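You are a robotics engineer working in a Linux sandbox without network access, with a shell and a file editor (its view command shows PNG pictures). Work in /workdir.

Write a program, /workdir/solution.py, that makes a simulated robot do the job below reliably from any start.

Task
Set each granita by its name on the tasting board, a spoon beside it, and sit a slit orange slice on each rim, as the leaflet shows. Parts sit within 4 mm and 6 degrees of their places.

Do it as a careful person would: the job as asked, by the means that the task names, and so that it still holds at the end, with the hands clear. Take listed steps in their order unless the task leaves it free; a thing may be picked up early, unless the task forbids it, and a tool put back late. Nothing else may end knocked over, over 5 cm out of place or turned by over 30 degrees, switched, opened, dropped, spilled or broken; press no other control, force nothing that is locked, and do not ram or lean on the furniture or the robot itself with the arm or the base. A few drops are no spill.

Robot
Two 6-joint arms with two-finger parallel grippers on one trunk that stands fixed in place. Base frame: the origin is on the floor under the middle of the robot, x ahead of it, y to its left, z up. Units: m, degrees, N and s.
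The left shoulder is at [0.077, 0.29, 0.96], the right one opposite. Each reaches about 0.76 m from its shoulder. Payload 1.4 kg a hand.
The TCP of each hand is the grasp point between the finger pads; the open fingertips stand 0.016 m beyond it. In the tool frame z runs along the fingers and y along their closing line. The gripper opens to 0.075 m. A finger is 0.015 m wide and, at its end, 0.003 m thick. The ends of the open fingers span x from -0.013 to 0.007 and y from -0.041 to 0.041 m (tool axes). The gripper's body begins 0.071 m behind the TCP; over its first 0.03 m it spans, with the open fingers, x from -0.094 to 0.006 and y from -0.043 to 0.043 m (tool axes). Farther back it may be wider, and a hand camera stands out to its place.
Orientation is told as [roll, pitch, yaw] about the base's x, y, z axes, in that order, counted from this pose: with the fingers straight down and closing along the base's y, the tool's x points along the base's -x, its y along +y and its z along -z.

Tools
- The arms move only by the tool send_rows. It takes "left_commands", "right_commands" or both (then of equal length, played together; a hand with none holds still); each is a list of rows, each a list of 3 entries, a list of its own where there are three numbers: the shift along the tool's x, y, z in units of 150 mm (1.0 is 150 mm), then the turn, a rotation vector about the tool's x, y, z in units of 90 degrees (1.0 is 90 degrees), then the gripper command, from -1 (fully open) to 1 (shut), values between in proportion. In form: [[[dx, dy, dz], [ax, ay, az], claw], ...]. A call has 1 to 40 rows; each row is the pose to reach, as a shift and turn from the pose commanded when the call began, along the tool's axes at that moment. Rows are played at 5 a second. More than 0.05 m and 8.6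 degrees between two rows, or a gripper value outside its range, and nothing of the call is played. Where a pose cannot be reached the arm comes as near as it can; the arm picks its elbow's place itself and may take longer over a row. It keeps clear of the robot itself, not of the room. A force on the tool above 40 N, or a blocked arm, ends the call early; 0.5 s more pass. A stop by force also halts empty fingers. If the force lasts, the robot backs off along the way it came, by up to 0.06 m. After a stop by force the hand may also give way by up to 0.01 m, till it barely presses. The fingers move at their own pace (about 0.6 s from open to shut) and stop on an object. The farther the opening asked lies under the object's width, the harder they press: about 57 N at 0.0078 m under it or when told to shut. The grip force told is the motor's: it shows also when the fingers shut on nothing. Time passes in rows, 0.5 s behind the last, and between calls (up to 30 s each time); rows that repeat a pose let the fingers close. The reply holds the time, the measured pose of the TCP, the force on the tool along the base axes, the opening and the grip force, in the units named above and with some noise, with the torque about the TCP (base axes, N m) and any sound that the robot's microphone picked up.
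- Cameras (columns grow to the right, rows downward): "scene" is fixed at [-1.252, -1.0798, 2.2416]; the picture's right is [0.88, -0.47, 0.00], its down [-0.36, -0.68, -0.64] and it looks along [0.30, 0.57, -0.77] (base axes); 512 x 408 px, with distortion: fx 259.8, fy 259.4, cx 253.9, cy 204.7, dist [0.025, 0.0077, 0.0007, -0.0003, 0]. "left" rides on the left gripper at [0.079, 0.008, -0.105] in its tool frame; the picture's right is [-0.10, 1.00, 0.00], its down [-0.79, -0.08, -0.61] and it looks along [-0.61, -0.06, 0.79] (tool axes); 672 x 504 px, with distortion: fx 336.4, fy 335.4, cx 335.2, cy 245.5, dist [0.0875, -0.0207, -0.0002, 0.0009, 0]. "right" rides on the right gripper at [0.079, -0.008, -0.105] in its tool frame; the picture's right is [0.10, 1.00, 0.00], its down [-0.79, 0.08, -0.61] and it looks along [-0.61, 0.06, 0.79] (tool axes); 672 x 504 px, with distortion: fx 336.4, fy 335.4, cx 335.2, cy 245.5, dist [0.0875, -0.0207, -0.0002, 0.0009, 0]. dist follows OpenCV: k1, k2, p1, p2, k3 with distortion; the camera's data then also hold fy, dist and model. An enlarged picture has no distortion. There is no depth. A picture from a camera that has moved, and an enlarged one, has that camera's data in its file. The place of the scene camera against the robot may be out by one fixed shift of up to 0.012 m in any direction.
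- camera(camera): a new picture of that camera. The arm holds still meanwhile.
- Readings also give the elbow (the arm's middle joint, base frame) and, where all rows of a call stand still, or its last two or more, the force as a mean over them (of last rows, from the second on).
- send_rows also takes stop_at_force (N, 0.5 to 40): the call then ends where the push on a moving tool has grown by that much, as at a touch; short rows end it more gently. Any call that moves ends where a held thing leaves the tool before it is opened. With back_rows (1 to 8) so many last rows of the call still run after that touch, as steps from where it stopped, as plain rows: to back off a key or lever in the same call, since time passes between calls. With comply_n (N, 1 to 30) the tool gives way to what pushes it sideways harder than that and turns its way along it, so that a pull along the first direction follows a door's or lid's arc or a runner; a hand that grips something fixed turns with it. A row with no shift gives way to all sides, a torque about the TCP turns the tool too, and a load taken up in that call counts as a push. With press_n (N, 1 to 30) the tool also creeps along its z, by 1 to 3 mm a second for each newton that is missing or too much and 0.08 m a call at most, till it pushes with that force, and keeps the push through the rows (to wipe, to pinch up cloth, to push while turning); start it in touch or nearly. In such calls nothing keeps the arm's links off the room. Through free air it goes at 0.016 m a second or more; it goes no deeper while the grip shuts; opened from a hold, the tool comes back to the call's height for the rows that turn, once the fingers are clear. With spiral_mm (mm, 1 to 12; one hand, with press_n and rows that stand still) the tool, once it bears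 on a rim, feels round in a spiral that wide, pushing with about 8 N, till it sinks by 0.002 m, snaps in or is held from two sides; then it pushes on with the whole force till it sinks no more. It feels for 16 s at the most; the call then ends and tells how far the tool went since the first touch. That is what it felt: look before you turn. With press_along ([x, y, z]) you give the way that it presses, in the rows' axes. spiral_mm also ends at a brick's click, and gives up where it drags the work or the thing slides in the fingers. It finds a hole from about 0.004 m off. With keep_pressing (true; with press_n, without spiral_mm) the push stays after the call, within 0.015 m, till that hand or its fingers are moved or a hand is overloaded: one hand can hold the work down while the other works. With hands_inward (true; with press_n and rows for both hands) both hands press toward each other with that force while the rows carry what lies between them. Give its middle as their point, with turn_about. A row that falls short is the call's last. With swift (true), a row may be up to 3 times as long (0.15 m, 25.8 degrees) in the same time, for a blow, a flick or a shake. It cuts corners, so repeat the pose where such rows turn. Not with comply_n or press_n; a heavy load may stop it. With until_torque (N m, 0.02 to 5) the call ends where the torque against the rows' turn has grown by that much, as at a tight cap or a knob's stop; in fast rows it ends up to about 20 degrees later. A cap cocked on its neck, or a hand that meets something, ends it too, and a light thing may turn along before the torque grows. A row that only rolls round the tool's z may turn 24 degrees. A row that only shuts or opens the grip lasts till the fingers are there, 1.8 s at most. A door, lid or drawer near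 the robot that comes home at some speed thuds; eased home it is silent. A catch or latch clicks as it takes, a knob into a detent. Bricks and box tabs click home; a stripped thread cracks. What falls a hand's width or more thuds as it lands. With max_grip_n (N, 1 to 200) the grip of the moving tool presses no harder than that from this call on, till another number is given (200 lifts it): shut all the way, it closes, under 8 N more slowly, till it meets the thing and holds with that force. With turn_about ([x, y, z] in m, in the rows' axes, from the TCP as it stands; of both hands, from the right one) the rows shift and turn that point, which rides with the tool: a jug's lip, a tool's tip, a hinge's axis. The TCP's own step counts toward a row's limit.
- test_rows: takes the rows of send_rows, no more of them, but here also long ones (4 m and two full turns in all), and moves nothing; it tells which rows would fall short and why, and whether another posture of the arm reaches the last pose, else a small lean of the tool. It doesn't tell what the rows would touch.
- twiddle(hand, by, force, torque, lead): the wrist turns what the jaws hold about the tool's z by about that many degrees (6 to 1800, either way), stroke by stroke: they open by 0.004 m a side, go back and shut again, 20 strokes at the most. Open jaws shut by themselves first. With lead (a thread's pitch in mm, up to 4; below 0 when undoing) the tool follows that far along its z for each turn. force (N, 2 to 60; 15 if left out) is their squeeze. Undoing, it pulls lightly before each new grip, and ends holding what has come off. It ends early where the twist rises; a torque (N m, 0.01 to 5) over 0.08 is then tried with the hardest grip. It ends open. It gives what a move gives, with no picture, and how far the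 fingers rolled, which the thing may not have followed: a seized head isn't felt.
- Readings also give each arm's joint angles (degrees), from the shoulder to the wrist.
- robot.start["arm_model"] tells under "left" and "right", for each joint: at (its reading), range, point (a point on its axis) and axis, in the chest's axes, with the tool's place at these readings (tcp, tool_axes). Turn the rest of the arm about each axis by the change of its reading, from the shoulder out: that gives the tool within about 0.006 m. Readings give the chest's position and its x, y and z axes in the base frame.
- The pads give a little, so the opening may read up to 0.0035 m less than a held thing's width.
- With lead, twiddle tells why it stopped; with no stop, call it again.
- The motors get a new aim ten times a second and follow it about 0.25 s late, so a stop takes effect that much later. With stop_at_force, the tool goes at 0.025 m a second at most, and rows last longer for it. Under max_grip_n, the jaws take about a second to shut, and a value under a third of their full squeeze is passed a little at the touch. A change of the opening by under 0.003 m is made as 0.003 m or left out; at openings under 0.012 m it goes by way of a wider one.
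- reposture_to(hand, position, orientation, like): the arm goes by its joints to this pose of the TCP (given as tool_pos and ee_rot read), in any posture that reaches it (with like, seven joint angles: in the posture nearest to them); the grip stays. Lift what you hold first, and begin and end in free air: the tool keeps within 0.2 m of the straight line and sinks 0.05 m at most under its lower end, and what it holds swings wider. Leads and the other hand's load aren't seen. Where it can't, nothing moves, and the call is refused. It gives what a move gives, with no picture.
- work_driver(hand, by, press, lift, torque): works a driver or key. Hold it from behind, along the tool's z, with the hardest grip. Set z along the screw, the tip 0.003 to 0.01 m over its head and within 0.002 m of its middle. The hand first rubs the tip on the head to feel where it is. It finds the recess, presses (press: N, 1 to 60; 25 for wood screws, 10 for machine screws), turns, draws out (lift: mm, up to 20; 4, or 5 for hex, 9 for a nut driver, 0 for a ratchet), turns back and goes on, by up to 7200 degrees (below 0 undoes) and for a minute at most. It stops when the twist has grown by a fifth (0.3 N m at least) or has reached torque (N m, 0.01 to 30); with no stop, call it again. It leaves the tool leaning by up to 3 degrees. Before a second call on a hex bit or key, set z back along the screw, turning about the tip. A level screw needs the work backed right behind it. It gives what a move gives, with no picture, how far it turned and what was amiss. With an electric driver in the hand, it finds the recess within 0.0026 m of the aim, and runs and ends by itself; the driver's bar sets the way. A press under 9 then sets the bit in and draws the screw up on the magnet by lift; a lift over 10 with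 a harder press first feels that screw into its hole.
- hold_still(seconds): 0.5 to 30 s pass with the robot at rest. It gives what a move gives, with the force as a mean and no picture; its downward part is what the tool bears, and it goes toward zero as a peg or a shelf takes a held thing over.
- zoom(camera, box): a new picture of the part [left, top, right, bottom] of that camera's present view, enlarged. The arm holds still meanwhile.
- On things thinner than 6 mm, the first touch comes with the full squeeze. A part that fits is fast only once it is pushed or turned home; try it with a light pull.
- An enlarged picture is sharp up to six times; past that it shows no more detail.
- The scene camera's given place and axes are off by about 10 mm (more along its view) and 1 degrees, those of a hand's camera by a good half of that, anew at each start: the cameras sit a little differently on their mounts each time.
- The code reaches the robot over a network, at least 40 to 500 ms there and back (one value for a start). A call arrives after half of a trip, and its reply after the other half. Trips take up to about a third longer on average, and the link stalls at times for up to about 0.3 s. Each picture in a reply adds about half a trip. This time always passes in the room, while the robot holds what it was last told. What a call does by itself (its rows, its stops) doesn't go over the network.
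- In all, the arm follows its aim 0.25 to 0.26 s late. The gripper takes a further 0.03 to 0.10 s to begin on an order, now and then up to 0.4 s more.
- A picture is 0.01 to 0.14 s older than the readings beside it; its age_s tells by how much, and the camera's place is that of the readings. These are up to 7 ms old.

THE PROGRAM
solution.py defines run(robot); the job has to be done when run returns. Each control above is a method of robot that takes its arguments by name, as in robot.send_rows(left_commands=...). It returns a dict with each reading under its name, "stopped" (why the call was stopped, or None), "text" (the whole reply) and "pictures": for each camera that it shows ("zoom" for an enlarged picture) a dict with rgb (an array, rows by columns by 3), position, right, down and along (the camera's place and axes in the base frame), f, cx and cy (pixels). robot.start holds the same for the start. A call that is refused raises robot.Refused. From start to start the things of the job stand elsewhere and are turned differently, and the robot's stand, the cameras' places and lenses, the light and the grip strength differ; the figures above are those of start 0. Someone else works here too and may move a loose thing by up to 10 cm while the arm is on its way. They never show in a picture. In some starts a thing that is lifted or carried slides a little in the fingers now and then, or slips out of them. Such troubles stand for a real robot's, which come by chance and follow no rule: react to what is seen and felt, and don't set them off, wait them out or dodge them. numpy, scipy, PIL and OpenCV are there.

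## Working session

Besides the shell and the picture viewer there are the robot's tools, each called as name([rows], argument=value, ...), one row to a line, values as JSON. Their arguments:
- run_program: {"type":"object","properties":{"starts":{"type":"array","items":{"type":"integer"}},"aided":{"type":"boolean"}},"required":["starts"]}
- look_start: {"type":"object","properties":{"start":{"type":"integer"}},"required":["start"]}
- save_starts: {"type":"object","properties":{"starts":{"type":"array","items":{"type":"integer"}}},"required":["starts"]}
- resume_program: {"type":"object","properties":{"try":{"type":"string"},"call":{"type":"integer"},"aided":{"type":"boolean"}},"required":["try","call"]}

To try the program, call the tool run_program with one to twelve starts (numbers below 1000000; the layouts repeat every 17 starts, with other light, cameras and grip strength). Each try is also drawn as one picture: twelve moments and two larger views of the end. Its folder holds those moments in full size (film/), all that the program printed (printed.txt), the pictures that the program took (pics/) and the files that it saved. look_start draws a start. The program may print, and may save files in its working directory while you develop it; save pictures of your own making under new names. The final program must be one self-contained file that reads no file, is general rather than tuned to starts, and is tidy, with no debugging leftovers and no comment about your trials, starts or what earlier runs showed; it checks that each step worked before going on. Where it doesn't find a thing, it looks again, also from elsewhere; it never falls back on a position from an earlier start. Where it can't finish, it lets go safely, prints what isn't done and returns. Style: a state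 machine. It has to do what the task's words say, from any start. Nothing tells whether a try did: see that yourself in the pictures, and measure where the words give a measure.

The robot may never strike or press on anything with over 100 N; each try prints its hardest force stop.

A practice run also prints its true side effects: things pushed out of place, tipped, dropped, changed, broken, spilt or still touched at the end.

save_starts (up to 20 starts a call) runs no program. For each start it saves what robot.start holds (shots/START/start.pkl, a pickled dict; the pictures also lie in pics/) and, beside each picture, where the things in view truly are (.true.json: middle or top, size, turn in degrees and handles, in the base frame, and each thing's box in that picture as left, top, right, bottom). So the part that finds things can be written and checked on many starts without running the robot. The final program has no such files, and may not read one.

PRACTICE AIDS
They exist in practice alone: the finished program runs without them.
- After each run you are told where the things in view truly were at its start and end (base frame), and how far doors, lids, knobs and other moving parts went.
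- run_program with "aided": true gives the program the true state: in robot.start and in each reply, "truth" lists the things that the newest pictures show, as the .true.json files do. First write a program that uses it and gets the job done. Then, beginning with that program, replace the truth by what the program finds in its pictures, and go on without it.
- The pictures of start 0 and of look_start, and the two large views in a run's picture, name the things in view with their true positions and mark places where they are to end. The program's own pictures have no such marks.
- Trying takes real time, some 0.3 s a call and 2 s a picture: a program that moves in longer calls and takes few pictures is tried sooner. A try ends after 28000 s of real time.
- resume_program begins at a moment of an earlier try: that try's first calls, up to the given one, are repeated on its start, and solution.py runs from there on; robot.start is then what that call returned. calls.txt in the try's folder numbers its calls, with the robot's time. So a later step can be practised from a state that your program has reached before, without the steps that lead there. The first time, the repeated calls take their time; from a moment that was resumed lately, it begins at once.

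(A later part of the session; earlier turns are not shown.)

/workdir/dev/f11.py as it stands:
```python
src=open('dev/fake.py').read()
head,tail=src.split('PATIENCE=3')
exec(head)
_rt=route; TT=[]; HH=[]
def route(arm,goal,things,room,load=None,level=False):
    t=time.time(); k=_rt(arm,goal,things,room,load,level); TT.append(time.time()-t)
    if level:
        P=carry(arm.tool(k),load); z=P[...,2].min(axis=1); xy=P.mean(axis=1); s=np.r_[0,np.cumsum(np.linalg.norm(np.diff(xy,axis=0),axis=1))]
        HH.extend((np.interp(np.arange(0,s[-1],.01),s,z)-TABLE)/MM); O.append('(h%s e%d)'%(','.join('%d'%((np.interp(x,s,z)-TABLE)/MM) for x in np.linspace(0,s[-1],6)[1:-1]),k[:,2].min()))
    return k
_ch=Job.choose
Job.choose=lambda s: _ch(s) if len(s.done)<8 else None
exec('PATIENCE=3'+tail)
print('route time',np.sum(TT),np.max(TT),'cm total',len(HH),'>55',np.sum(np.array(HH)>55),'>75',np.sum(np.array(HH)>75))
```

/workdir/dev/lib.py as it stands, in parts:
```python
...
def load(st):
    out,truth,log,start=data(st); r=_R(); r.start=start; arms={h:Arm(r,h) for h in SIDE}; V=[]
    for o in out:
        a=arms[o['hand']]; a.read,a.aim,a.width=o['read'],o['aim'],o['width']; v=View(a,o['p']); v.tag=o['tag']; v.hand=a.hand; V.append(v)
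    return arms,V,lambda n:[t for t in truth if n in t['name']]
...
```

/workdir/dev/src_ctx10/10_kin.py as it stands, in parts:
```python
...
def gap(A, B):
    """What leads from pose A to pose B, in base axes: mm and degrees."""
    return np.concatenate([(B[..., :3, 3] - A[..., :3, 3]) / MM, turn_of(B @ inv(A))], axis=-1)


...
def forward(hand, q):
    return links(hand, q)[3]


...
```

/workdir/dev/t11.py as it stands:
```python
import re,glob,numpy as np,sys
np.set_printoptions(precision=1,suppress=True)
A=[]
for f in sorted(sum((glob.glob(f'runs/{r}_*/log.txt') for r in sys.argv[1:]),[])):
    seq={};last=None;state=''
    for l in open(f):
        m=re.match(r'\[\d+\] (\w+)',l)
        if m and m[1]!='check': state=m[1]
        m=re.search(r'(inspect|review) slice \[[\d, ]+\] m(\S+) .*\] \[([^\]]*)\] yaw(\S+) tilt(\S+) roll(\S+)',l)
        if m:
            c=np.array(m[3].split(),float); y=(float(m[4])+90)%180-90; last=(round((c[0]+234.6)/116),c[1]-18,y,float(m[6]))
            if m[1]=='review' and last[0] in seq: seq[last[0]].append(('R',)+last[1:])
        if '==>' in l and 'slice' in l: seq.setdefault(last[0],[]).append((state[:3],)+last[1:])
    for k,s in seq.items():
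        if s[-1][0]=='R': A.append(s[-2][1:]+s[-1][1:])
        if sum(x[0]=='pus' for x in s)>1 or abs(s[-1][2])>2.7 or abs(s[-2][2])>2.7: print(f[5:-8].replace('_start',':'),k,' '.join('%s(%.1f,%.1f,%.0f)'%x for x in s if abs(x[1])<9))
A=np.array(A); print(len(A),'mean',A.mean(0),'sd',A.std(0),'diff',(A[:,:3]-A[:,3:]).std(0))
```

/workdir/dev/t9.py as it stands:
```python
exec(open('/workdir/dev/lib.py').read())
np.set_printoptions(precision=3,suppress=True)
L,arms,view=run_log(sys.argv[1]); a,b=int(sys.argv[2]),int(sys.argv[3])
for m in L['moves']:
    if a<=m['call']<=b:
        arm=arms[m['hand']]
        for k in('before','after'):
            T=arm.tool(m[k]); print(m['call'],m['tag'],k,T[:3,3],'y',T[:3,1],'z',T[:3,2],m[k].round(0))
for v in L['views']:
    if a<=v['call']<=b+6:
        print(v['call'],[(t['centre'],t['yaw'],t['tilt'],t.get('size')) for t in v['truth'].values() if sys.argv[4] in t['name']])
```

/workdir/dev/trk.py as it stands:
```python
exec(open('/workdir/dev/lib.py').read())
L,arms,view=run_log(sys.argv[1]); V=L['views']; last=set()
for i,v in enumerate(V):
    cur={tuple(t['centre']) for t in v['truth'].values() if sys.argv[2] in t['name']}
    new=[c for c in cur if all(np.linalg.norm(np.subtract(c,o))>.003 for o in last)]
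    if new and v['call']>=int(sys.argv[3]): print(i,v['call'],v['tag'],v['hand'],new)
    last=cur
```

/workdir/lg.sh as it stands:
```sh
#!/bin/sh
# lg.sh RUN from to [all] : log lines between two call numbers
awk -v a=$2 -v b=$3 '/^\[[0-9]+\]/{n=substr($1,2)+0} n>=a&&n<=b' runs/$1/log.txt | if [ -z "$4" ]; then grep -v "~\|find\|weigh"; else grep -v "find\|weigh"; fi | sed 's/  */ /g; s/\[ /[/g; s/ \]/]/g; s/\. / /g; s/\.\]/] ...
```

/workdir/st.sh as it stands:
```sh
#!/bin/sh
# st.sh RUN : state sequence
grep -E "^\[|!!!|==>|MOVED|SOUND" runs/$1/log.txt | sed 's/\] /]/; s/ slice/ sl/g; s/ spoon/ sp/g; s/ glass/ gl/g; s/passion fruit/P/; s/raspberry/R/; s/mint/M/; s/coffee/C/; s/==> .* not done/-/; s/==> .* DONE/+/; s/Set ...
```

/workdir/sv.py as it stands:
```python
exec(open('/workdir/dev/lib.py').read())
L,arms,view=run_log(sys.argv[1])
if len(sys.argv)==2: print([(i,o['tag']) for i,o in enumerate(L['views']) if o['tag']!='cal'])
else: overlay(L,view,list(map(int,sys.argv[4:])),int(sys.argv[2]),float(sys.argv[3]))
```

run_program(starts=[84,85,90,91,92,93,94,97,98,99,105,113], aided=true)

```text
start 84: the program ran to its end; ended at 2513 s after 1051 calls; force stops 0; side effects: none; picture: runs/031_start84/film.png
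truly, at the start (base frame, m): tasting board middle [0.638, -0.062, 0.759], turned -89.0 degrees; tasting spoon middle [0.478, -0.193, 0.768], turned 176.0 degrees; passion fruit granita middle [0.51, -0.438, 0.803], turned 112.0 degrees; slit orange slice middle [0.463, 0.141, 0.781], turned 114.0 degrees; tasting spoon middle [0.475, -0.233, 0.768], turned 176.0 degrees; raspberry granita middle [0.72, 0.31, 0.803], turned 106.0 degrees; slit orange slice middle [0.478, 0.108, 0.781], turned 114.0 degrees; tasting spoon middle [0.472, -0.273, 0.768], turned 176.0 degrees; mint granita middle [0.64, -0.458, 0.803], turned -179.0 degrees; tasting spoon middle [0.469, -0.313, 0.768], turned 176.0 degrees; coffee granita middle [0.526, 0.292, 0.803], turned 6.0 degrees; slit orange slice middle [0.507, 0.042, 0.781], turned 114.0 degrees; garnish rail middle [0.485, 0.093, 0.767], turned -66.0 degrees; spoon rest middle [0.473, -0.253, 0.757], turned -94.0 degrees; orange slice middle [0.47, -0.733, 0.767], turned -90.0 degrees
truly, at the end (base frame, m): tasting board middle [0.638, -0.062, 0.759], turned -89.0 degrees; tasting spoon middle [0.637, 0.081, 0.768], turned -179.0 degrees; passion fruit granita middle [0.654, 0.138, 0.817], turned 164.0 degrees; slit orange slice middle [0.654, 0.175, 0.847], turned -84.0 degrees; tasting spoon middle [0.637, -0.151, 0.768], turned -179.0 degrees; raspberry granita middle [0.656, 0.021, 0.817], turned 86.0 degrees; slit orange slice middle [0.655, 0.058, 0.847], turned -86.0 degrees; tasting spoon middle [0.64, -0.269, 0.768], turned -180.0 degrees; mint granita middle [0.656, -0.096, 0.817], turned -142.0 degrees; slit orange slice middle [0.657, -0.059, 0.847], turned -89.0 degrees; tasting spoon middle [0.638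, -0.035, 0.768], turned -179.0 degrees; coffee granita middle [0.657, -0.21, 0.817], turned -30.0 degrees; slit orange slice middle [0.656, -0.174, 0.847], turned -84.0 degrees; spoon rest middle [0.473, -0.253, 0.757], turned -94.0 degrees
truly, parts that move: gift box right inner wall turns from 90 (shut) to 0 (open) degrees: -0 at the start, -0 to -0 on the way, -0 at the end
Setback: the right arm was stopped in row 12 (right hand): the held thing left the tool; the commanded pose is now the measured one
Setback: a glass is not where it was expected
The tasting board is set.

start 85: the program ran to its end; ended at 1686 s after 824 calls; force stops 0; side effects: none; picture: runs/031_start85/film.png
truly, at the start (base frame, m): tasting board middle [0.637, -0.107, 0.759], turned -90.0 degrees; tasting spoon middle [0.468, -0.172, 0.768], turned 174.0 degrees; passion fruit granita middle [0.484, -0.437, 0.803], turned -123.0 degrees; slit orange slice middle [0.486, 0.105, 0.781], turned 74.0 degrees; tasting spoon middle [0.464, -0.212, 0.768], turned 174.0 degrees; raspberry granita middle [0.629, 0.364, 0.803], turned 86.0 degrees; slit orange slice middle [0.477, 0.07, 0.781], turned 74.0 degrees; tasting spoon middle [0.46, -0.252, 0.768], turned 174.0 degrees; mint granita middle [0.725, -0.45, 0.803], turned -148.0 degrees; slit orange slice middle [0.467, 0.036, 0.781], turned 74.0 degrees; tasting spoon middle [0.456, -0.291, 0.768], turned 174.0 degrees; coffee granita middle [0.602, 0.201, 0.803], turned -167.0 degrees; slit orange slice middle [0.457, 0.001, 0.781], turned 74.0 degrees; garnish rail middle [0.472, 0.054, 0.767], turned -106.0 degrees; spoon rest middle [0.462, -0.232, 0.757], turned -96.0 degrees; orange slice middle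 [0.47, -0.733, 0.767], turned -90.0 degrees
truly, at the end (base frame, m): tasting board middle [0.637, -0.107, 0.759], turned -90.0 degrees; tasting spoon middle [0.638, 0.035, 0.768], turned -179.0 degrees; passion fruit granita middle [0.652, 0.09, 0.817], turned -90.0 degrees; slit orange slice middle [0.656, 0.012, 0.847], turned -87.0 degrees; tasting spoon middle [0.636, -0.198, 0.768], turned -180.0 degrees; raspberry granita middle [0.656, -0.025, 0.817], turned 74.0 degrees; slit orange slice middle [0.657, -0.105, 0.847], turned 94.0 degrees; tasting spoon middle [0.638, -0.313, 0.768], turned -180.0 degrees; mint granita middle [0.655, -0.141, 0.817], turned -97.0 degrees; slit orange slice middle [0.653, 0.127, 0.847], turned -98.0 degrees; tasting spoon middle [0.636, -0.082, 0.768], turned -179.0 degrees; coffee granita middle [0.655, -0.257, 0.817], turned 134.0 degrees; slit orange slice middle [0.657, -0.221, 0.847], turned -98.0 degrees; label middle [0.531, 0.575, 0.826], turned -90.0 degrees; spoon rest middle [0.462, -0.232, 0.757], turned -96.0 degrees
truly, parts that move: gift box right inner wall turns from 90 (shut) to 0 (open) degrees: -0 at the start, -0 to -0 on the way, -0 at the end; gift box right outer wall turns from 90 (shut) to 0 (open) degrees: -0 at the start, -0 to -0 on the way, -0 at the end; gift box right back ear turns from 90 (shut) to 0 (open) degrees: 0 at the start, 0 to 0 on the way, 0 at the end
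The tasting board is set.

start 90: the program ran to its end; ended at 1786 s after 873 calls; force stops 0; side effects: none; picture: runs/031_start90/film.png
truly, at the start (base frame, m): tasting board middle [0.643, -0.163, 0.759], turned -89.0 degrees; tasting spoon middle [0.454, -0.211, 0.768], turned -170.0 degrees; passion fruit granita middle [0.455, -0.469, 0.803], turned -58.0 degrees; slit orange slice middle [0.47, 0.013, 0.781], turned 106.0 degrees; tasting spoon middle [0.461, -0.251, 0.768], turned -170.0 degrees; raspberry granita middle [0.741, 0.226, 0.803], turned -13.0 degrees; slit orange slice middle [0.48, -0.022, 0.781], turned 106.0 degrees; tasting spoon middle [0.468, -0.29, 0.768], turned -170.0 degrees; mint granita middle [0.57, -0.481, 0.803], turned 166.0 degrees; slit orange slice middle [0.49, -0.056, 0.781], turned 106.0 degrees; tasting spoon middle [0.477, -0.348, 0.76], turned 162.0 degrees; coffee granita middle [0.6, 0.226, 0.803], turned -147.0 degrees; slit orange slice middle [0.5, -0.091, 0.781], turned 106.0 degrees; spoon rest middle [0.464, -0.27, 0.757], turned -80.0 degrees; garnish rail middle [0.485, -0.037, 0.767], turned -74.0 degrees
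truly, at the end (base frame, m): tasting board middle [0.643, -0.164, 0.759], turned -89.0 degrees; tasting spoon middle [0.642, -0.138, 0.768], turned -179.0 degrees; passion fruit granita middle [0.657, 0.034, 0.817], turned -14.0 degrees; tasting spoon middle [0.643, -0.254, 0.768], turned -179.0 degrees; raspberry granita middle [0.66, -0.083, 0.817], turned -26.0 degrees; tasting spoon middle [0.647, -0.37, 0.768], turned -179.0 degrees; mint granita middle [0.662, -0.196, 0.817], turned -129.0 degrees; slit orange slice middle [0.661, -0.16, 0.847], turned -93.0 degrees; coffee granita middle [0.664, -0.313, 0.817], turned 148.0 degrees; slit orange slice middle [0.666, -0.276, 0.847], turned -99.0 degrees; label middle [0.531, 0.525, 0.826], turned -90.0 degrees; spoon rest middle [0.464, -0.27, 0.757], turned -80.0 degrees; label feeder middle [0.557, 0.525, 0.787], turned -90.0 degrees
truly, parts that move: gift box right outer wall turns from 90 (shut) to 0 (open) degrees: -0 at the start, -0 to -0 on the way, -0 at the end
The tasting board is set.

start 91: the program ran to its end; ended at 1765 s after 824 calls; force stops 0; side effects: none; picture: runs/031_start91/film.png
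truly, at the start (base frame, m): tasting board middle [0.643, -0.071, 0.759], turned -89.0 degrees; tasting spoon middle [0.47, -0.101, 0.768], turned 176.0 degrees; passion fruit granita middle [0.456, -0.367, 0.803], turned -124.0 degrees; slit orange slice middle [0.52, 0.079, 0.781], turned 69.0 degrees; tasting spoon middle [0.467, -0.141, 0.768], turned 176.0 degrees; raspberry granita middle [0.686, 0.345, 0.803], turned 79.0 degrees; slit orange slice middle [0.507, 0.046, 0.781], turned 69.0 degrees; tasting spoon middle [0.465, -0.181, 0.768], turned 176.0 degrees; mint granita middle [0.575, -0.405, 0.803], turned -87.0 degrees; tasting spoon middle [0.426, -0.229, 0.762], turned -172.0 degrees; coffee granita middle [0.472, 0.264, 0.803], turned 19.0 degrees; slit orange slice middle [0.482, -0.021, 0.781], turned 69.0 degrees; garnish rail middle [0.502, 0.03, 0.767], turned -111.0 degrees; orange slice middle [0.47, -0.733, 0.767], turned -90.0 degrees; spoon rest middle [0.466, -0.161, 0.757], turned -94.0 degrees; orange slice middle [0.47, -0.797, 0.767], turned -50.0 degrees
truly, at the end (base frame, m): tasting board middle [0.643, -0.071, 0.759], turned -89.0 degrees; tasting spoon middle [0.641, 0.07, 0.768], turned -179.0 degrees; passion fruit granita middle [0.657, 0.126, 0.817], turned -46.0 degrees; slit orange slice middle [0.661, 0.047, 0.847], turned -86.0 degrees; tasting spoon middle [0.645, -0.161, 0.768], turned -179.0 degrees; raspberry granita middle [0.659, 0.01, 0.817], turned 56.0 degrees; slit orange slice middle [0.662, -0.068, 0.847], turned -100.0 degrees; tasting spoon middle [0.647, -0.277, 0.768], turned -179.0 degrees; mint granita middle [0.66, -0.105, 0.817], turned -62.0 degrees; slit orange slice middle [0.656, 0.163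, 0.847], turned -83.0 degrees; tasting spoon middle [0.644, -0.044, 0.768], turned -178.0 degrees; coffee granita middle [0.662, -0.221, 0.817], turned -41.0 degrees; slit orange slice middle [0.664, -0.185, 0.847], turned -93.0 degrees; label middle [0.531, 0.575, 0.826], turned -90.0 degrees
truly, parts that move: gift box right inner wall turns from 90 (shut) to 0 (open) degrees: -0 at the start, -0 to -0 on the way, -0 at the end; gift box right back ear turns from 90 (shut) to 0 (open) degrees: 0 at the start, 0 to 0 on the way, 0 at the end; gift box right lid wing turns from 90 (shut) to 0 (open) degrees: 0 at the start, 0 to 0 on the way, 0 at the end
The tasting board is set.

start 92: the program ran to its end; ended at 1907 s after 910 calls; force stops 0; side effects: none; picture: runs/031_start92/film.png
truly, at the start (base frame, m): tasting board middle [0.645, -0.056, 0.759], turned -90.0 degrees; tasting spoon middle [0.487, -0.043, 0.754], turned 174.0 degrees; passion fruit granita middle [0.523, -0.365, 0.803], turned -101.0 degrees; slit orange slice middle [0.446, 0.134, 0.781], turned 115.0 degrees; tasting spoon middle [0.475, -0.159, 0.768], turned 164.0 degrees; raspberry granita middle [0.759, 0.31, 0.803], turned 14.0 degrees; slit orange slice middle [0.462, 0.101, 0.781], turned 115.0 degrees; tasting spoon middle [0.464, -0.197, 0.768], turned 164.0 degrees; mint granita middle [0.767, -0.402, 0.803], turned -146.0 degrees; tasting spoon middle [0.453, -0.236, 0.768], turned 164.0 degrees; coffee granita middle [0.589, 0.284, 0.803], turned 133.0 degrees; slit orange slice middle [0.492, 0.036, 0.781], turned 115.0 degrees; garnish rail middle [0.468, 0.087, 0.767], turned -65.0 degrees; spoon rest middle [0.469, -0.178, 0.757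], turned -106.0 degrees; orange slice middle [0.47, -0.733, 0.767], turned -90.0 degrees
truly, at the end (base frame, m): tasting board middle [0.645, -0.056, 0.759], turned -90.0 degrees; tasting spoon middle [0.644, 0.087, 0.768], turned -180.0 degrees; passion fruit granita middle [0.661, 0.143, 0.817], turned -37.0 degrees; slit orange slice middle [0.663, -0.053, 0.847], turned -97.0 degrees; tasting spoon middle [0.645, -0.263, 0.768], turned -180.0 degrees; raspberry granita middle [0.661, 0.027, 0.817], turned -2.0 degrees; slit orange slice middle [0.661, 0.18, 0.847], turned -89.0 degrees; tasting spoon middle [0.645, -0.03, 0.768], turned -180.0 degrees; mint granita middle [0.663, -0.09, 0.817], turned -105.0 degrees; slit orange slice middle [0.661, 0.063, 0.847], turned -84.0 degrees; tasting spoon middle [0.644, -0.146, 0.768], turned -180.0 degrees; coffee granita middle [0.662, -0.206, 0.817], turned 62.0 degrees; slit orange slice middle [0.661, -0.169, 0.847], turned -96.0 degrees; label middle [0.531, 0.575, 0.826], turned -90.0 degrees; label feeder middle [0.557, 0.575, 0.787], turned -90.0 degrees
truly, parts that move: gift box right inner wall turns from 90 (shut) to 0 (open) degrees: -0 at the start, -0 to -0 on the way, -0 at the end; gift box right outer wall turns from 90 (shut) to 0 (open) degrees: -0 at the start, -0 to -0 on the way, -0 at the end
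The tasting board is set.

start 93: the program ran to its end; ended at 2092 s after 902 calls; force stops 0; side effects: flight berry broken; picture: runs/031_start93/film.png
truly, at the start (base frame, m): tasting board middle [0.648, -0.105, 0.759], turned -89.0 degrees; tasting spoon middle [0.469, -0.159, 0.768], turned 179.0 degrees; passion fruit granita middle [0.52, -0.45, 0.803], turned 9.0 degrees; slit orange slice middle [0.521, 0.097, 0.781], turned 54.0 degrees; tasting spoon middle [0.469, -0.199, 0.768], turned 179.0 degrees; raspberry granita middle [0.606, 0.283, 0.803], turned 49.0 degrees; slit orange slice middle [0.5, 0.068, 0.781], turned 54.0 degrees; tasting spoon middle [0.468, -0.239, 0.768], turned 179.0 degrees; mint granita middle [0.657, -0.427, 0.803], turned -83.0 degrees; slit orange slice middle [0.478, 0.039, 0.781], turned 54.0 degrees; tasting spoon middle [0.467, -0.279, 0.768], turned 179.0 degrees; coffee granita middle [0.46, 0.234, 0.803], turned 125.0 degrees; slit orange slice middle [0.457, 0.01, 0.781], turned 54.0 degrees; garnish rail middle [0.49, 0.054, 0.767], turned -126.0 degrees; spoon rest middle [0.468, -0.219, 0.757], turned -91.0 degrees; orange slice middle [0.47, -0.732, 0.767], turned -90.0 degrees
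truly, at the end (base frame, m): tasting board middle [0.648, -0.105, 0.759], turned -89.0 degrees; tasting spoon middle [0.644, 0.037, 0.768], turned -179.0 degrees; passion fruit granita middle [0.66, 0.092, 0.817], turned 74.0 degrees; slit orange slice middle [0.521, 0.097, 0.781], turned 54.0 degrees; tasting spoon middle [0.655, -0.311, 0.768], turned -179.0 degrees; slit orange slice middle [0.5, 0.068, 0.781], turned 54.0 degrees; tasting spoon middle [0.65, -0.194, 0.768], turned -179.0 degrees; mint granita middle [0.666, -0.139, 0.817], turned -66.0 degrees; slit orange slice middle [0.478, 0.039, 0.781], turned 54.0 degrees; coffee granita middle [0.669, -0.254, 0.817], turned 71.0 degrees; slit orange slice middle [0.457, 0.01, 0.781], turned 54.0 degrees; label middle [0.53, 0.575, 0.826], turned -90.0 degrees; spoon rest middle [0.468, -0.219, 0.757], turned -91.0 degrees
truly, parts that move: gift box right inner wall turns from 90 (shut) to 0 (open) degrees: -0 at the start, -0 to -0 on the way, -0 at the end; gift box right outer wall turns from 90 (shut) to 0 (open) degrees: -0 at the start, -0 to -0 on the way, -0 at the end
Setback: the left arm was stopped in row 15 (left hand): the held thing left the tool; the commanded pose is now the measured one
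Not done: the passion fruit slice, the raspberry glass, the raspberry slice, the mint slice, the coffee slice

start 94: the program ran to its end; ended at 1926 s after 924 calls; force stops 0; side effects: none; picture: runs/031_start94/film.png
truly, at the start (base frame, m): tasting board middle [0.638, -0.062, 0.759], turned -88.0 degrees; tasting spoon middle [0.437, -0.11, 0.763], turned 30.0 degrees; passion fruit granita middle [0.512, -0.439, 0.803], turned 17.0 degrees; slit orange slice middle [0.484, 0.074, 0.781], turned 91.0 degrees; tasting spoon middle [0.456, -0.168, 0.768], turned -174.0 degrees; slit orange slice middle [0.484, 0.038, 0.781], turned 91.0 degrees; tasting spoon middle [0.46, -0.208, 0.768], turned -174.0 degrees; mint granita middle [0.748, -0.406, 0.803], turned 40.0 degrees; slit orange slice middle [0.485, 0.002, 0.781], turned 91.0 degrees; tasting spoon middle [0.465, -0.248, 0.768], turned -174.0 degrees; coffee granita middle [0.512, 0.283, 0.803], turned -133.0 degrees; slit orange slice middle [0.485, -0.034, 0.781], turned 91.0 degrees; garnish rail middle [0.484, 0.021, 0.767], turned -89.0 degrees; orange slice middle [0.47, -0.732, 0.767], turned -90.0 degrees; spoon rest middle [0.458, -0.188, 0.757], turned -84.0 degrees; orange slice middle [0.47, -0.797, 0.767], turned -50.0 degrees
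truly, at the end (base frame, m): tasting board middle [0.639, -0.062, 0.759], turned -88.0 degrees; tasting spoon middle [0.633, 0.079, 0.768], turned -179.0 degrees; passion fruit granita middle [0.652, 0.137, 0.817], turned 119.0 degrees; slit orange slice middle [0.659, -0.058, 0.847], turned -91.0 degrees; tasting spoon middle [0.642, -0.152, 0.768], turned -178.0 degrees; raspberry granita middle [0.653, 0.022, 0.817], turned -105.0 degrees; slit orange slice middle [0.651, 0.174, 0.847], turned -84.0 degrees; tasting spoon middle [0.644, -0.268, 0.768], turned -178.0 degrees; mint granita middle [0.657, -0.094, 0.817], turned 82.0 degrees; slit orange slice middle [0.652, 0.059, 0.847], turned -83.0 degrees; tasting spoon middle [0.637, -0.036, 0.768], turned -178.0 degrees; coffee granita middle [0.66, -0.211, 0.817], turned 157.0 degrees; slit orange slice middle [0.658, -0.174, 0.847], turned -91.0 degrees; label middle [0.53, 0.575, 0.826], turned -90.0 degrees; spoon rest middle [0.458, -0.188, 0.757], turned -84.0 degrees; label feeder middle [0.557, 0.575, 0.787], turned -90.0 degrees
truly, parts that move: gift box right inner wall turns from 90 (shut) to 0 (open) degrees: -0 at the start, -0 to -0 on the way, -0 at the end; gift box right outer wall turns from 90 (shut) to 0 (open) degrees: -0 at the start, -0 to -0 on the way, -0 at the end
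Setback: a glass is not where it was expected
Setback: the left arm was stopped in row 4 (left hand): the arm was blocked; the commanded pose is now the measured one
The tasting board is set.

start 97: the program ran to its end; ended at 1997 s after 835 calls; force stops 0; side effects: none; picture: runs/031_start97/film.png
truly, at the start (base frame, m): tasting board middle [0.63, -0.07, 0.759], turned -90.0 degrees; tasting spoon middle [0.447, -0.11, 0.768], turned 179.0 degrees; passion fruit granita middle [0.492, -0.421, 0.803], turned -140.0 degrees; slit orange slice middle [0.464, 0.061, 0.781], turned 88.0 degrees; tasting spoon middle [0.446, -0.15, 0.768], turned 179.0 degrees; raspberry granita middle [0.647, 0.231, 0.803], turned 2.0 degrees; slit orange slice middle [0.462, 0.025, 0.781], turned 88.0 degrees; tasting spoon middle [0.446, -0.19, 0.768], turned 179.0 degrees; mint granita middle [0.666, -0.392, 0.803], turned -5.0 degrees; slit orange slice middle [0.461, -0.011, 0.781], turned 88.0 degrees; tasting spoon middle [0.471, -0.323, 0.754], turned 5.0 degrees; coffee granita middle [0.482, 0.228, 0.803], turned -92.0 degrees; slit orange slice middle [0.459, -0.047, 0.781], turned 88.0 degrees; spoon rest middle [0.446, -0.17, 0.757], turned -91.0 degrees; garnish rail middle [0.461, 0.009, 0.767], turned -92.0 degrees
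truly, at the end (base frame, m): tasting board middle [0.63, -0.07, 0.759], turned -90.0 degrees; tasting spoon middle [0.629, -0.045, 0.768], turned 180.0 degrees; passion fruit granita middle [0.647, 0.129, 0.817], turned -50.0 degrees; slit orange slice middle [0.647, -0.067, 0.847], turned -88.0 degrees; tasting spoon middle [0.631, -0.276, 0.768], turned 180.0 degrees; raspberry granita middle [0.647, 0.012, 0.817], turned -34.0 degrees; slit orange slice middle [0.649, 0.166, 0.847], turned -87.0 degrees; tasting spoon middle [0.63, -0.161, 0.768], turned 180.0 degrees; mint granita middle [0.646, -0.104, 0.817], turned 10.0 degrees; slit orange slice middle [0.647, 0.049, 0.847], turned -86.0 degrees; tasting spoon middle [0.632, 0.07, 0.768], turned 180.0 degrees; coffee granita middle [0.646, -0.22, 0.817], turned -117.0 degrees; slit orange slice middle [0.646, -0.183, 0.847], turned -94.0 degrees; label middle [0.531, 0.575, 0.826], turned -90.0 degrees; spoon rest middle [0.446, -0.17, 0.757], turned -91.0 degrees
truly, parts that move: gift box right inner wall turns from 90 (shut) to 0 (open) degrees: -0 at the start, -0 to -0 on the way, -0 at the end
The tasting board is set.

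start 98: the program ran to its end; ended at 1493 s after 733 calls; force stops 0; side effects: none; picture: runs/031_start98/film.png
truly, at the start (base frame, m): tasting board middle [0.636, -0.057, 0.759], turned -89.0 degrees; tasting spoon middle [0.475, -0.154, 0.768], turned 174.0 degrees; passion fruit granita middle [0.442, -0.389, 0.803], turned -28.0 degrees; slit orange slice middle [0.486, 0.1, 0.781], turned 105.0 degrees; tasting spoon middle [0.471, -0.194, 0.768], turned 174.0 degrees; raspberry granita middle [0.749, 0.267, 0.803], turned 141.0 degrees; slit orange slice middle [0.496, 0.065, 0.781], turned 105.0 degrees; tasting spoon middle [0.467, -0.234, 0.768], turned 174.0 degrees; mint granita middle [0.569, -0.511, 0.803], turned 129.0 degrees; slit orange slice middle [0.505, 0.03, 0.781], turned 105.0 degrees; tasting spoon middle [0.463, -0.274, 0.768], turned 174.0 degrees; coffee granita middle [0.456, 0.267, 0.803], turned -9.0 degrees; slit orange slice middle [0.514, -0.005, 0.781], turned 105.0 degrees; garnish rail middle [0.5, 0.049, 0.767], turned -75.0 degrees; spoon rest middle [0.469, -0.214, 0.757], turned -96.0 degrees; orange slice middle [0.47, -0.732, 0.767], turned -90.0 degrees
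truly, at the end (base frame, m): tasting board middle [0.636, -0.057, 0.759], turned -89.0 degrees; tasting spoon middle [0.633, 0.085, 0.768], turned -179.0 degrees; passion fruit granita middle [0.648, 0.141, 0.817], turned 62.0 degrees; slit orange slice middle [0.653, -0.055, 0.847], turned -96.0 degrees; tasting spoon middle [0.637, -0.148, 0.768], turned -179.0 degrees; raspberry granita middle [0.651, 0.026, 0.817], turned 106.0 degrees; slit orange slice middle [0.648, 0.062, 0.847], turned -82.0 degrees; tasting spoon middle [0.643, -0.263, 0.768], turned -179.0 degrees; mint granita middle [0.654, -0.091, 0.817], turned -177.0 degrees; slit orange slice middle [0.647, 0.178, 0.847], turned -95.0 degrees; tasting spoon middle [0.635, -0.033, 0.768], turned -179.0 degrees; coffee granita middle [0.656, -0.207, 0.817], turned -66.0 degrees; slit orange slice middle [0.655, -0.17, 0.847], turned -88.0 degrees; label middle [0.53, 0.575, 0.826], turned -90.0 degrees; spoon rest middle [0.469, -0.214, 0.757], turned -96.0 degrees
truly, parts that move: gift box right inner wall turns from 90 (shut) to 0 (open) degrees: -0 at the start, -0 to -0 on the way, -0 at the end; gift box right wall top turns from 90 (shut) to 0 (open) degrees: -0 at the start, -0 to -0 on the way, -0 at the end; gift box right outer wall turns from 90 (shut) to 0 (open) degrees: -0 at the start, -0 to -0 on the way, -0 at the end
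The tasting board is set.

start 99: the program ran to its end; ended at 1840 s after 800 calls; force stops 0; side effects: none; picture: runs/031_start99/film.png
truly, at the start (base frame, m): tasting board middle [0.64, -0.145, 0.759], turned -87.0 degrees; tasting spoon middle [0.454, -0.121, 0.768], turned -178.0 degrees; passion fruit granita middle [0.477, -0.418, 0.803], turned -81.0 degrees; slit orange slice middle [0.508, 0.056, 0.781], turned 83.0 degrees; tasting spoon middle [0.455, -0.161, 0.768], turned -178.0 degrees; raspberry granita middle [0.689, 0.309, 0.803], turned -9.0 degrees; slit orange slice middle [0.503, 0.02, 0.781], turned 83.0 degrees; tasting spoon middle [0.457, -0.201, 0.768], turned -178.0 degrees; mint granita middle [0.756, -0.535, 0.803], turned -167.0 degrees; slit orange slice middle [0.499, -0.016, 0.781], turned 83.0 degrees; tasting spoon middle [0.459, -0.241, 0.768], turned -178.0 degrees; coffee granita middle [0.491, 0.21, 0.803], turned 98.0 degrees; slit orange slice middle [0.494, -0.051, 0.781], turned 83.0 degrees; spoon rest middle [0.456, -0.181, 0.757], turned -88.0 degrees; garnish rail middle [0.501, 0.004, 0.767], turned -97.0 degrees
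truly, at the end (base frame, m): tasting board middle [0.639, -0.145, 0.759], turned -87.0 degrees; tasting spoon middle [0.65, -0.35, 0.768], turned -178.0 degrees; passion fruit granita middle [0.647, 0.053, 0.817], turned -22.0 degrees; slit orange slice middle [0.651, -0.026, 0.847], turned -79.0 degrees; tasting spoon middle [0.638, -0.12, 0.768], turned -178.0 degrees; raspberry granita middle [0.652, -0.062, 0.817], turned -30.0 degrees; slit orange slice middle [0.648, 0.09, 0.847], turned -90.0 degrees; tasting spoon middle [0.642, -0.235, 0.768], turned -177.0 degrees; mint granita middle [0.659, -0.178, 0.817], turned -150.0 degrees; slit orange slice middle [0.659, -0.141, 0.847], turned -98.0 degrees; tasting spoon middle [0.632, -0.004, 0.768], turned -177.0 degrees; coffee granita middle [0.664, -0.294, 0.817], turned 47.0 degrees; slit orange slice middle [0.663, -0.257, 0.847], turned -90.0 degrees; label middle [0.531, 0.525, 0.826], turned -90.0 degrees; label feeder middle [0.557, 0.525, 0.787], turned -90.0 degrees
truly, parts that move: gift box right inner wall turns from 90 (shut) to 0 (open) degrees: -0 at the start, -0 to -0 on the way, -0 at the end; gift box right wall top turns from 90 (shut) to 0 (open) degrees: -0 at the start, -0 to -0 on the way, -0 at the end
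Setback: a glass is not where it was expected
The tasting board is set.

start 105: the program ran to its end; ended at 2324 s after 933 calls; force stops 0; side effects: none; picture: runs/031_start105/film.png
truly, at the start (base frame, m): tasting board middle [0.688, -0.113, 0.759], turned -87.0 degrees; tasting spoon middle [0.508, -0.145, 0.768], turned -171.0 degrees; passion fruit granita middle [0.484, -0.463, 0.803], turned -99.0 degrees; slit orange slice middle [0.486, 0.036, 0.781], turned 86.0 degrees; tasting spoon middle [0.515, -0.185, 0.768], turned -171.0 degrees; raspberry granita middle [0.656, 0.213, 0.803], turned -109.0 degrees; slit orange slice middle [0.484, 0.0, 0.781], turned 86.0 degrees; tasting spoon middle [0.522, -0.224, 0.768], turned -171.0 degrees; mint granita middle [0.712, -0.48, 0.803], turned -134.0 degrees; slit orange slice middle [0.482, -0.036, 0.781], turned 86.0 degrees; tasting spoon middle [0.559, -0.388, 0.754], turned -93.0 degrees; coffee granita middle [0.53, 0.223, 0.803], turned 63.0 degrees; slit orange slice middle [0.48, -0.072, 0.781], turned 86.0 degrees; spoon rest middle [0.518, -0.205, 0.757], turned -81.0 degrees; garnish rail middle [0.483, -0.016, 0.767], turned -94.0 degrees
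truly, at the end (base frame, m): tasting board middle [0.688, -0.113, 0.759], turned -87.0 degrees; tasting spoon middle [0.682, 0.028, 0.768], turned -177.0 degrees; passion fruit granita middle [0.695, 0.086, 0.817], turned -45.0 degrees; slit orange slice middle [0.697, 0.006, 0.847], turned -89.0 degrees; tasting spoon middle [0.699, -0.321, 0.768], turned -177.0 degrees; raspberry granita middle [0.7, -0.03, 0.817], turned -141.0 degrees; tasting spoon middle [0.686, -0.088, 0.768], turned -177.0 degrees; mint granita middle [0.706, -0.146, 0.817], turned -106.0 degrees; slit orange slice middle [0.71, -0.226, 0.847], turned -91.0 degrees; tasting spoon middle [0.692, -0.204, 0.768], turned -177.0 degrees; coffee granita middle [0.712, -0.262, 0.817], turned 6.0 degrees; slit orange slice middle [0.704, -0.109, 0.847], turned -83.0 degrees
truly, parts that move: gift box right inner wall turns from 90 (shut) to 0 (open) degrees: -0 at the start, -0 to -0 on the way, -0 at the end; gift box right wall top turns from 90 (shut) to 0 (open) degrees: -0 at the start, -0 to -0 on the way, -0 at the end; gift box right outer wall turns from 90 (shut) to 0 (open) degrees: -0 at the start, -0 to -0 on the way, -0 at the end; gift box right front ear turns from 90 (shut) to 0 (open) degrees: -0 at the start, -0 to -0 on the way, -0 at the end
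Setback: the right arm was stopped in row 11 (right hand): the held thing left the tool; the commanded pose is now the measured one
The tasting board is set.

start 113: the program ran to its end; ended at 2049 s after 899 calls; force stops 0; side effects: none; picture: runs/031_start113/film.png
truly, at the start (base frame, m): tasting board middle [0.687, -0.001, 0.759], turned -90.0 degrees; tasting spoon middle [0.504, -0.121, 0.759], turned -14.0 degrees; passion fruit granita middle [0.489, -0.38, 0.803], turned -21.0 degrees; slit orange slice middle [0.505, 0.137, 0.781], turned 108.0 degrees; tasting spoon middle [0.53, -0.188, 0.768], turned 178.0 degrees; raspberry granita middle [0.787, 0.33, 0.803], turned 171.0 degrees; slit orange slice middle [0.516, 0.102, 0.781], turned 108.0 degrees; tasting spoon middle [0.529, -0.228, 0.768], turned 178.0 degrees; mint granita middle [0.706, -0.336, 0.803], turned 152.0 degrees; slit orange slice middle [0.527, 0.068, 0.781], turned 108.0 degrees; tasting spoon middle [0.527, -0.268, 0.768], turned 178.0 degrees; coffee granita middle [0.609, 0.308, 0.803], turned -87.0 degrees; slit orange slice middle [0.538, 0.034, 0.781], turned 108.0 degrees; garnish rail middle [0.521, 0.087, 0.767], turned -72.0 degrees; orange slice middle [0.52, -0.683, 0.767], turned -90.0 degrees; spoon rest middle [0.529, -0.208, 0.757], turned -92.0 degrees
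truly, at the end (base frame, m): tasting board middle [0.687, -0.001, 0.759], turned -90.0 degrees; tasting spoon middle [0.685, 0.141, 0.768], turned -180.0 degrees; passion fruit granita middle [0.702, 0.197, 0.817], turned 48.0 degrees; tasting spoon middle [0.685, 0.023, 0.768], turned -180.0 degrees; raspberry granita middle [0.704, 0.08, 0.817], turned 149.0 degrees; slit orange slice middle [0.705, 0.002, 0.847], turned -85.0 degrees; tasting spoon middle [0.691, -0.208, 0.768], turned -179.0 degrees; mint granita middle [0.705, -0.034, 0.817], turned -167.0 degrees; tasting spoon middle [0.688, -0.091, 0.768], turned -179.0 degrees; coffee granita middle [0.707, -0.15, 0.817], turned -136.0 degrees; slit orange slice middle [0.708, -0.113, 0.847], turned -95.0 degrees
truly, parts that move: gift box right inner wall turns from 90 (shut) to 0 (open) degrees: -0 at the start, -0 to -0 on the way, -0 at the end; gift box right wall top turns from 90 (shut) to 0 (open) degrees: -0 at the start, -0 to -0 on the way, -0 at the end; gift box right outer wall turns from 90 (shut) to 0 (open) degrees: -0 at the start, -0 to -0 on the way, -0 at the end; gift box right front ear turns from 90 (shut) to 0 (open) degrees: -0 at the start, -0 to -0 on the way, -0 at the end; gift box right back ear turns from 90 (shut) to 0 (open) degrees: 0 at the start, 0 to 0 on the way, 0 at the end
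The tasting board is set.
```

```bash
cd /workdir; for s in 84 93 105; do echo -n "$s: "; ./st.sh 031_start$s; echo; done; grep "held thing left" -B10 -A3 runs/031_start93/log.txt | cut -c1-200; grep -c SOUND runs/031_*/log.txt | grep -v :0; python3 dev/t11.py 031
```

```text
84: [0]survey [56]take_stock [112]pick C sp Rt + [144]pick R sp Rt + [179]pick M sp Rt !!! ('right arm was stopped in row 12 (right hand): held thing left tool [195]take_stock sp [257]pick P sp L - MOVED R granita [ -2. -59. 0.] !!! ('a gl is not where it was expected') [302]take_stock sp [371]pick M sp Rt + [419]pick P sp L + [464]pick gl berth Rt - [503]pick M gl Rt + [558]pick R gl L - [606]pick C gl Rt + [650]pick P gl L + [699]pick R gl L MOVED R granita [ 4. 0. -5.] + [750]pick R sl L - [789]push sl + [815]pick P sl L - [857]push sl + [879]pick M sl L - [923]push sl + [948]pick C sl Rt - [997]push sl + [1017]review sl [1050]finish sl 

93: [0]survey [57]take_stock [117]pick R sp Rt + [154]pick C sp Rt + [188]pick M sp Rt + [223]pick P sp L + [282]pick P gl Rt + [329]pick M gl Rt + [370]pick C gl Rt + [413]pick R gl L !!! ('left arm was stopped in row 15 (left hand): held thing left tool MOVED R granita [ -8688. 7656. -60489.] [428]take_stock gl [519]take_stock gl [596]take_stock gl [669]take_stock gl [746]take_stock gl [819]take_stock gl [900]finish gl 

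105: [0]survey [57]take_stock [114]pick C sp Rt + [162]pick P sp L + [205]pick R sp Rt + [244]pick sp berth Rt - [278]pick M sp Rt !!! ('right arm was stopped in row 11 (right hand): held thing left tool [293]take_stock sp [361]pick M sp Rt + [409]pick C gl Rt + [458]pick R gl L + [502]pick gl berth Rt - [537]pick P gl L + [588]pick M gl Rt + [632]pick M sl Rt - [676]push sl + [708]pick P sl L - [750]push sl + [779]pick C sl Rt - [821]push sl + [847]pick R sl L - [885]push sl + [904]review sl [931]finish sl 

      ~ reach_for [-0.5  0.3 -1.8] > [-0.5  0.3 -1.8] [ 0.1  0.1 -0.2] 0
   reach_for glass [118] m0.62 s0.50 [ 0.1  0.3  0.2  0.2  0.  -0. ] [-391.2  -32.6   35.3] yaw80.8 tilt0.4 | true [-388.7  -35.2   35. ] y138 t0
      ~ reach_for [-0.1  0.9 -1. ] > [-0.1  0.9 -1. ] [0.2 0.2 0.1] 0
      ~ reach_for [-0.6 -0.   0.1] > [-0.6 -0.   0.1] [0.  0.4 0.1] 0
   grip w4.0 f32.4
[421] lift glass
      ~ lift [-3.4  0.8 -5.1] > [ 1.2 -0.5  0.9] [-0.2 -0.5 -0.2] 1
   look_in_hand glass [119] m0.56 s0.67 [ 0.6  0.7  0.9  0.6 -1.3  0. ] [-390.9  -32.4   64.5] yaw80.8 tilt1.9 | true [-387.7  -35.2   65. ] y139 t1
   look_in_hand glass [119] m0.56 s0.67 [ 0.6  0.7  0.9  0.7 -1.4  0. ] [-390.9  -32.4   64.6] yaw80.8 tilt2.0 | true [-387.7  -35.2   65. ] y139 t1
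[424] transfer glass
!!! Setback('the left arm was stopped in row 15 (left hand): the held thing left the tool; the commanded pose is now the measured one')
[425] recover glass
   MOVED raspberry granita [ -8688.   7656. -60489.]
      ~ let_go [-1.1 -0.4 -1.5] > [-1.1 -0.4 -1.5] [-0.   0.1  0.1] 0
031:113 1 pus(-1.9,-3.3,2) R(-3.1,-2.1,-0)
031:90 2 pus(2.8,0.4,6) tur(-7.3,7.6,3) pus(-0.7,2.8,1) R(-1.4,1.8,1)
031:90 1 pus(2.9,-0.8,2) pus(2.1,-0.9,4) R(1.3,-0.6,-0)
031:91 0 pus(-0.8,3.8,4) pus(-0.1,1.9,4) R(-0.7,1.9,4)
031:91 1 pus(-2.2,0.5,7) pus(1.7,1.3,5) R(1.2,2.5,0)
031:94 0 pus(-3.3,0.7,4) pus(2.2,2.2,5) pus(0.1,-0.5,4) R(-0.2,1.3,0)
031:97 0 pus(-2.3,3.3,4) pus(3.3,-0.1,4) pus(1.3,0.5,4) R(1.3,0.9,3)
44 mean [ 0.2  0.2  3.4 -0.6  0.6  1.3] sd [1.3 1.2 1.2 1.4 1.  1.6] diff [0.5 0.7 1.6]
```

```bash
cd /workdir && python3 dev/t9.py 031_start93 422 428 raspberry; python3 dev/trk.py 031_start93 passion 320; python3 dev/trk.py 031_start93 raspberry 420 | head -4;  sed -n 423,433p runs/031_start93/calls.txt; python3 sv.py 031_start93 3 0.66 118 119 120 121 122 123
```

```text
422 lift glass before [0.601 0.248 0.836] y [0.137 0.988 0.072] z [ 0.859 -0.082 -0.505] [ -6.  37. 112. -28.   0.  -4.]
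422 lift glass after [0.598 0.249 0.86 ] y [0.137 0.988 0.072] z [ 0.855 -0.081 -0.511] [ -6.  33. 111. -23.   0.  -4.]
423 lift glass before [0.598 0.249 0.86 ] y [0.137 0.988 0.072] z [ 0.855 -0.081 -0.511] [ -6.  33. 111. -23.   0.  -4.]
423 lift glass after [0.601 0.248 0.866] y [0.139 0.988 0.071] z [ 0.864 -0.086 -0.496] [ -6.  33. 111. -23.   0.  -4.]
427 recover glass before [0.552 0.106 0.907] y [0.366 0.928 0.072] z [ 0.829 -0.29  -0.479] [-23.  24. 113. -19.   3.  -3.]
427 recover glass after [0.55  0.105 0.918] y [0.366 0.928 0.071] z [ 0.828 -0.289 -0.481] [-23.  23. 112. -16.   3.  -3.]
428 recover glass before [0.55  0.105 0.918] y [0.366 0.928 0.071] z [ 0.828 -0.289 -0.481] [-23.  23. 112. -16.   3.  -3.]
428 recover glass after [0.549 0.104 0.933] y [0.368 0.927 0.072] z [ 0.825 -0.29  -0.485] [-23.  21. 111. -13.   3.  -3.]
424 [([0.606, 0.282, 0.833], 50.0, 1, [0.076, 0.076, 0.107])]
431 [([-8.414, 7.903, -60.052], 70.0, 166, [0.076, 0.076, 0.107])]
433 [([-8.414, 7.903, -60.052], 70.0, 166, [0.076, 0.076, 0.107])]
119 424 lift glass left [(0.606, 0.282, 0.833)]
120 431 take_stock glass left [(-8.414, 7.903, -60.052)]
423 975.9 s send_rows
424 976.2 s zoom
425 983.0 s send_rows
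426 984.7 s send_rows
427 987.1 s send_rows
428 989.7 s send_rows
429 990.8 s reposture_to
430 995.6 s send_rows
431 995.9 s camera
432 1000.0 s send_rows
433 1000.2 s camera
```

View /workdir/m.png

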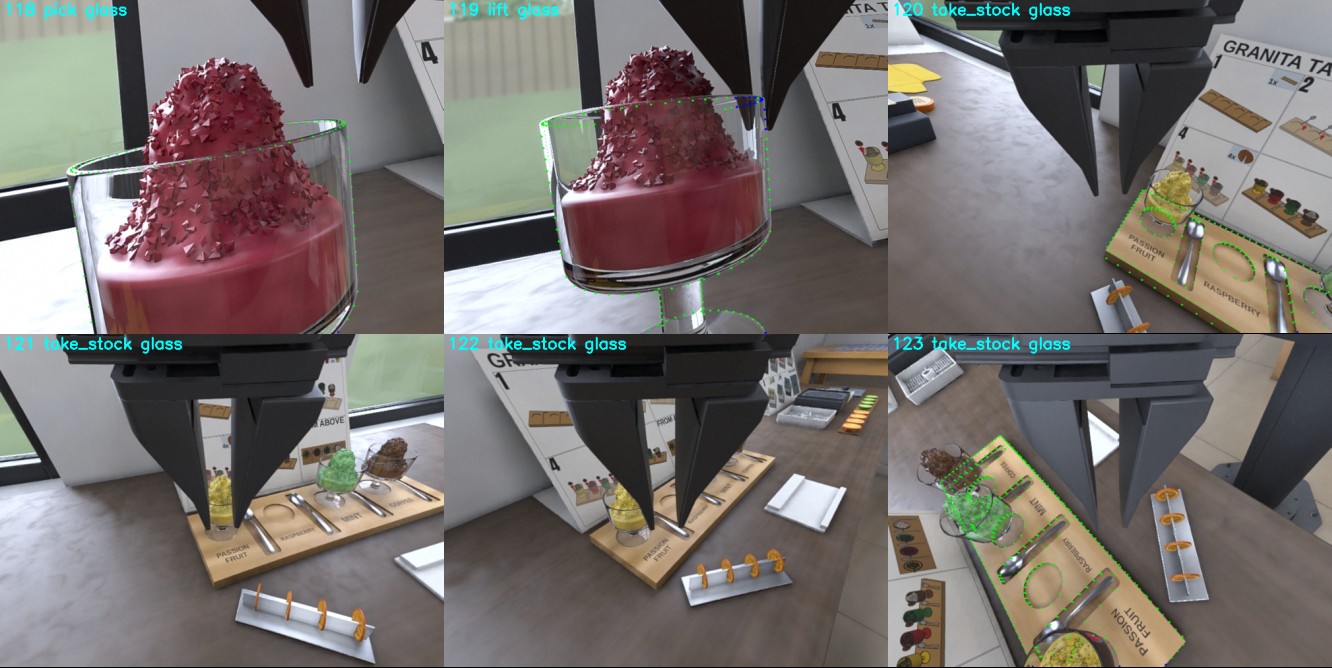

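```bash
cd /workdir && cat > dev/t14.py <<'E'
exec(open('/workdir/dev/lib.py').read())
R=collections.defaultdict(list)
for d in sorted(sum((glob.glob(f'/workdir/runs/{r}_*') for r in sys.argv[1:]),[])):
    L=pickle.load(open(d+'/log.pkl','rb')); last=None
    for m in L['moves']:
        if m['tag'] in('transfer glass','lift glass') and m['weight'] and m['tag']!=last: R[m['tag']].append([*gap(forward(m['hand'],m['goal']),forward(m['hand'],m['after']))[:3],m['after'][2],m['n']])
        last=m['tag']
for k,a in R.items():
    a=np.array(a); print(k,len(a)); print(np.percentile(a,[0,5,25,50,75,95,100],axis=0).T); print(a[np.argsort(a[:,2])[:5]])
E
python3 dev/t14.py 023 031; cat hh.sh; ./lg.sh 031_start84 575 606 all | cut -c1-190
```

```text
lift glass 114
[[ -4.2   -3.23  -2.15  -1.47  -0.71   0.46   1.93]
 [ -4.67  -1.91  -0.5    0.25   0.87   2.77   4.98]
 [-14.83  -9.53  -6.86  -5.15  -3.09  -1.11   0.71]
 [ 35.25  47.69  60.24  83.28 115.94 142.45 148.15]
 [  7.     7.     8.     8.     9.    10.35  12.  ]]
[[ -1.97  -4.67 -14.83  51.3    7.  ]
 [ -4.2   -0.02 -13.94  57.81   7.  ]
 [ -2.84   0.99 -10.69  67.46   8.  ]
 [ -1.03   1.73  -9.94  63.35   8.  ]
 [ -0.53  -2.57  -9.6   60.71   8.  ]]
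transfer glass 113
[[ -4.64  -2.56  -1.73  -1.17  -0.63   0.41   1.77]
 [ -3.52  -2.36  -0.73  -0.04   0.88   2.72   5.82]
 [ -6.42  -4.49  -3.2   -2.27  -0.85   0.87   4.03]
 [ 36.49  43.15  54.07  59.18  72.4  108.14 121.69]
 [ 15.    19.    28.    40.    53.    72.2   98.  ]]
[[-0.99  0.21 -6.42 72.22 47.  ]
 [-1.8  -0.92 -5.68 61.06 24.  ]
 [-4.64 -0.2  -5.62 89.42 86.  ]
 [-1.13 -1.55 -5.   55.18 39.  ]
 [-1.08  0.36 -4.8  72.41 42.  ]]
(python3 dev/f11.py 0 1 2 3 4 5 6 7 > /tmp/a.txt 2>&1 & python3 dev/f11.py 8 9 10 11 12 13 14 15 16 > /tmp/b.txt 2>&1; wait); cat /tmp/a.txt /tmp/b.txt | sed 's/ calls.*//; s/ sp..\/[0-9]*//g; s/\(gl..\)\/[0-9]*/\1/g'
[588] check glass
 close_ups board [182] m0.92 s0.28 [-0.5 1.9 1.4 0.2 -0 0.1] 
 close_ups board [184] m0.87 s0.32 [-1.2 0.6 -0.3 0 0 0] 
 inspect glass [183, 185] m0.64 s0.94 [0.2 0 -0.6 0.2 -0.3 -0] [-81.9 17.8 48.4] yaw48.0 tilt0.4 | true [-82.7 17.4 49] y63 t0
 ==> the raspberry glass not done
[596] choose glass
 close_ups board [186] m0.91 s0.25 [0 0.1 1.1 0.1 -0.1 -0] 
 close_ups board [188] m0.85 s0.23 [0.1 1.5 1.8 -0 0.1 -0] 
 inspect glass [187, 189] m0.64 s1.00 [-0.9 1.3 0.3 0.6 0.2 0] [-83 17.8 48.6] yaw48.0 tilt0.9 | true [-82.7 17.4 49] y63 t0
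[606] pick glass the coffee glass right
 ~ reach_for [-0.5 -1.4 -3.3] > [-0.5 -1.4 -3.3] [-0.2 0.1 -0] 0
 reach_for glass [190] m0.58 s0.57 [-0.1 0.1 2.6 0.1 0.2 0] [-83 17.8 51.2] yaw104.0 tilt0.7 | true [-82.7 17.4 49] y63 t0
 ~ reach_for [-2.6 -0.4 -7.8] > [-1.7 -0.1 0] [-0 -0.1 -0.3] 1
 ~ reach_for [-2.4 -0.1 -2] > [0.3 0.5 -0.1] [-0.1 -0.3 0] 2
 grip w3.4 f30.5
```

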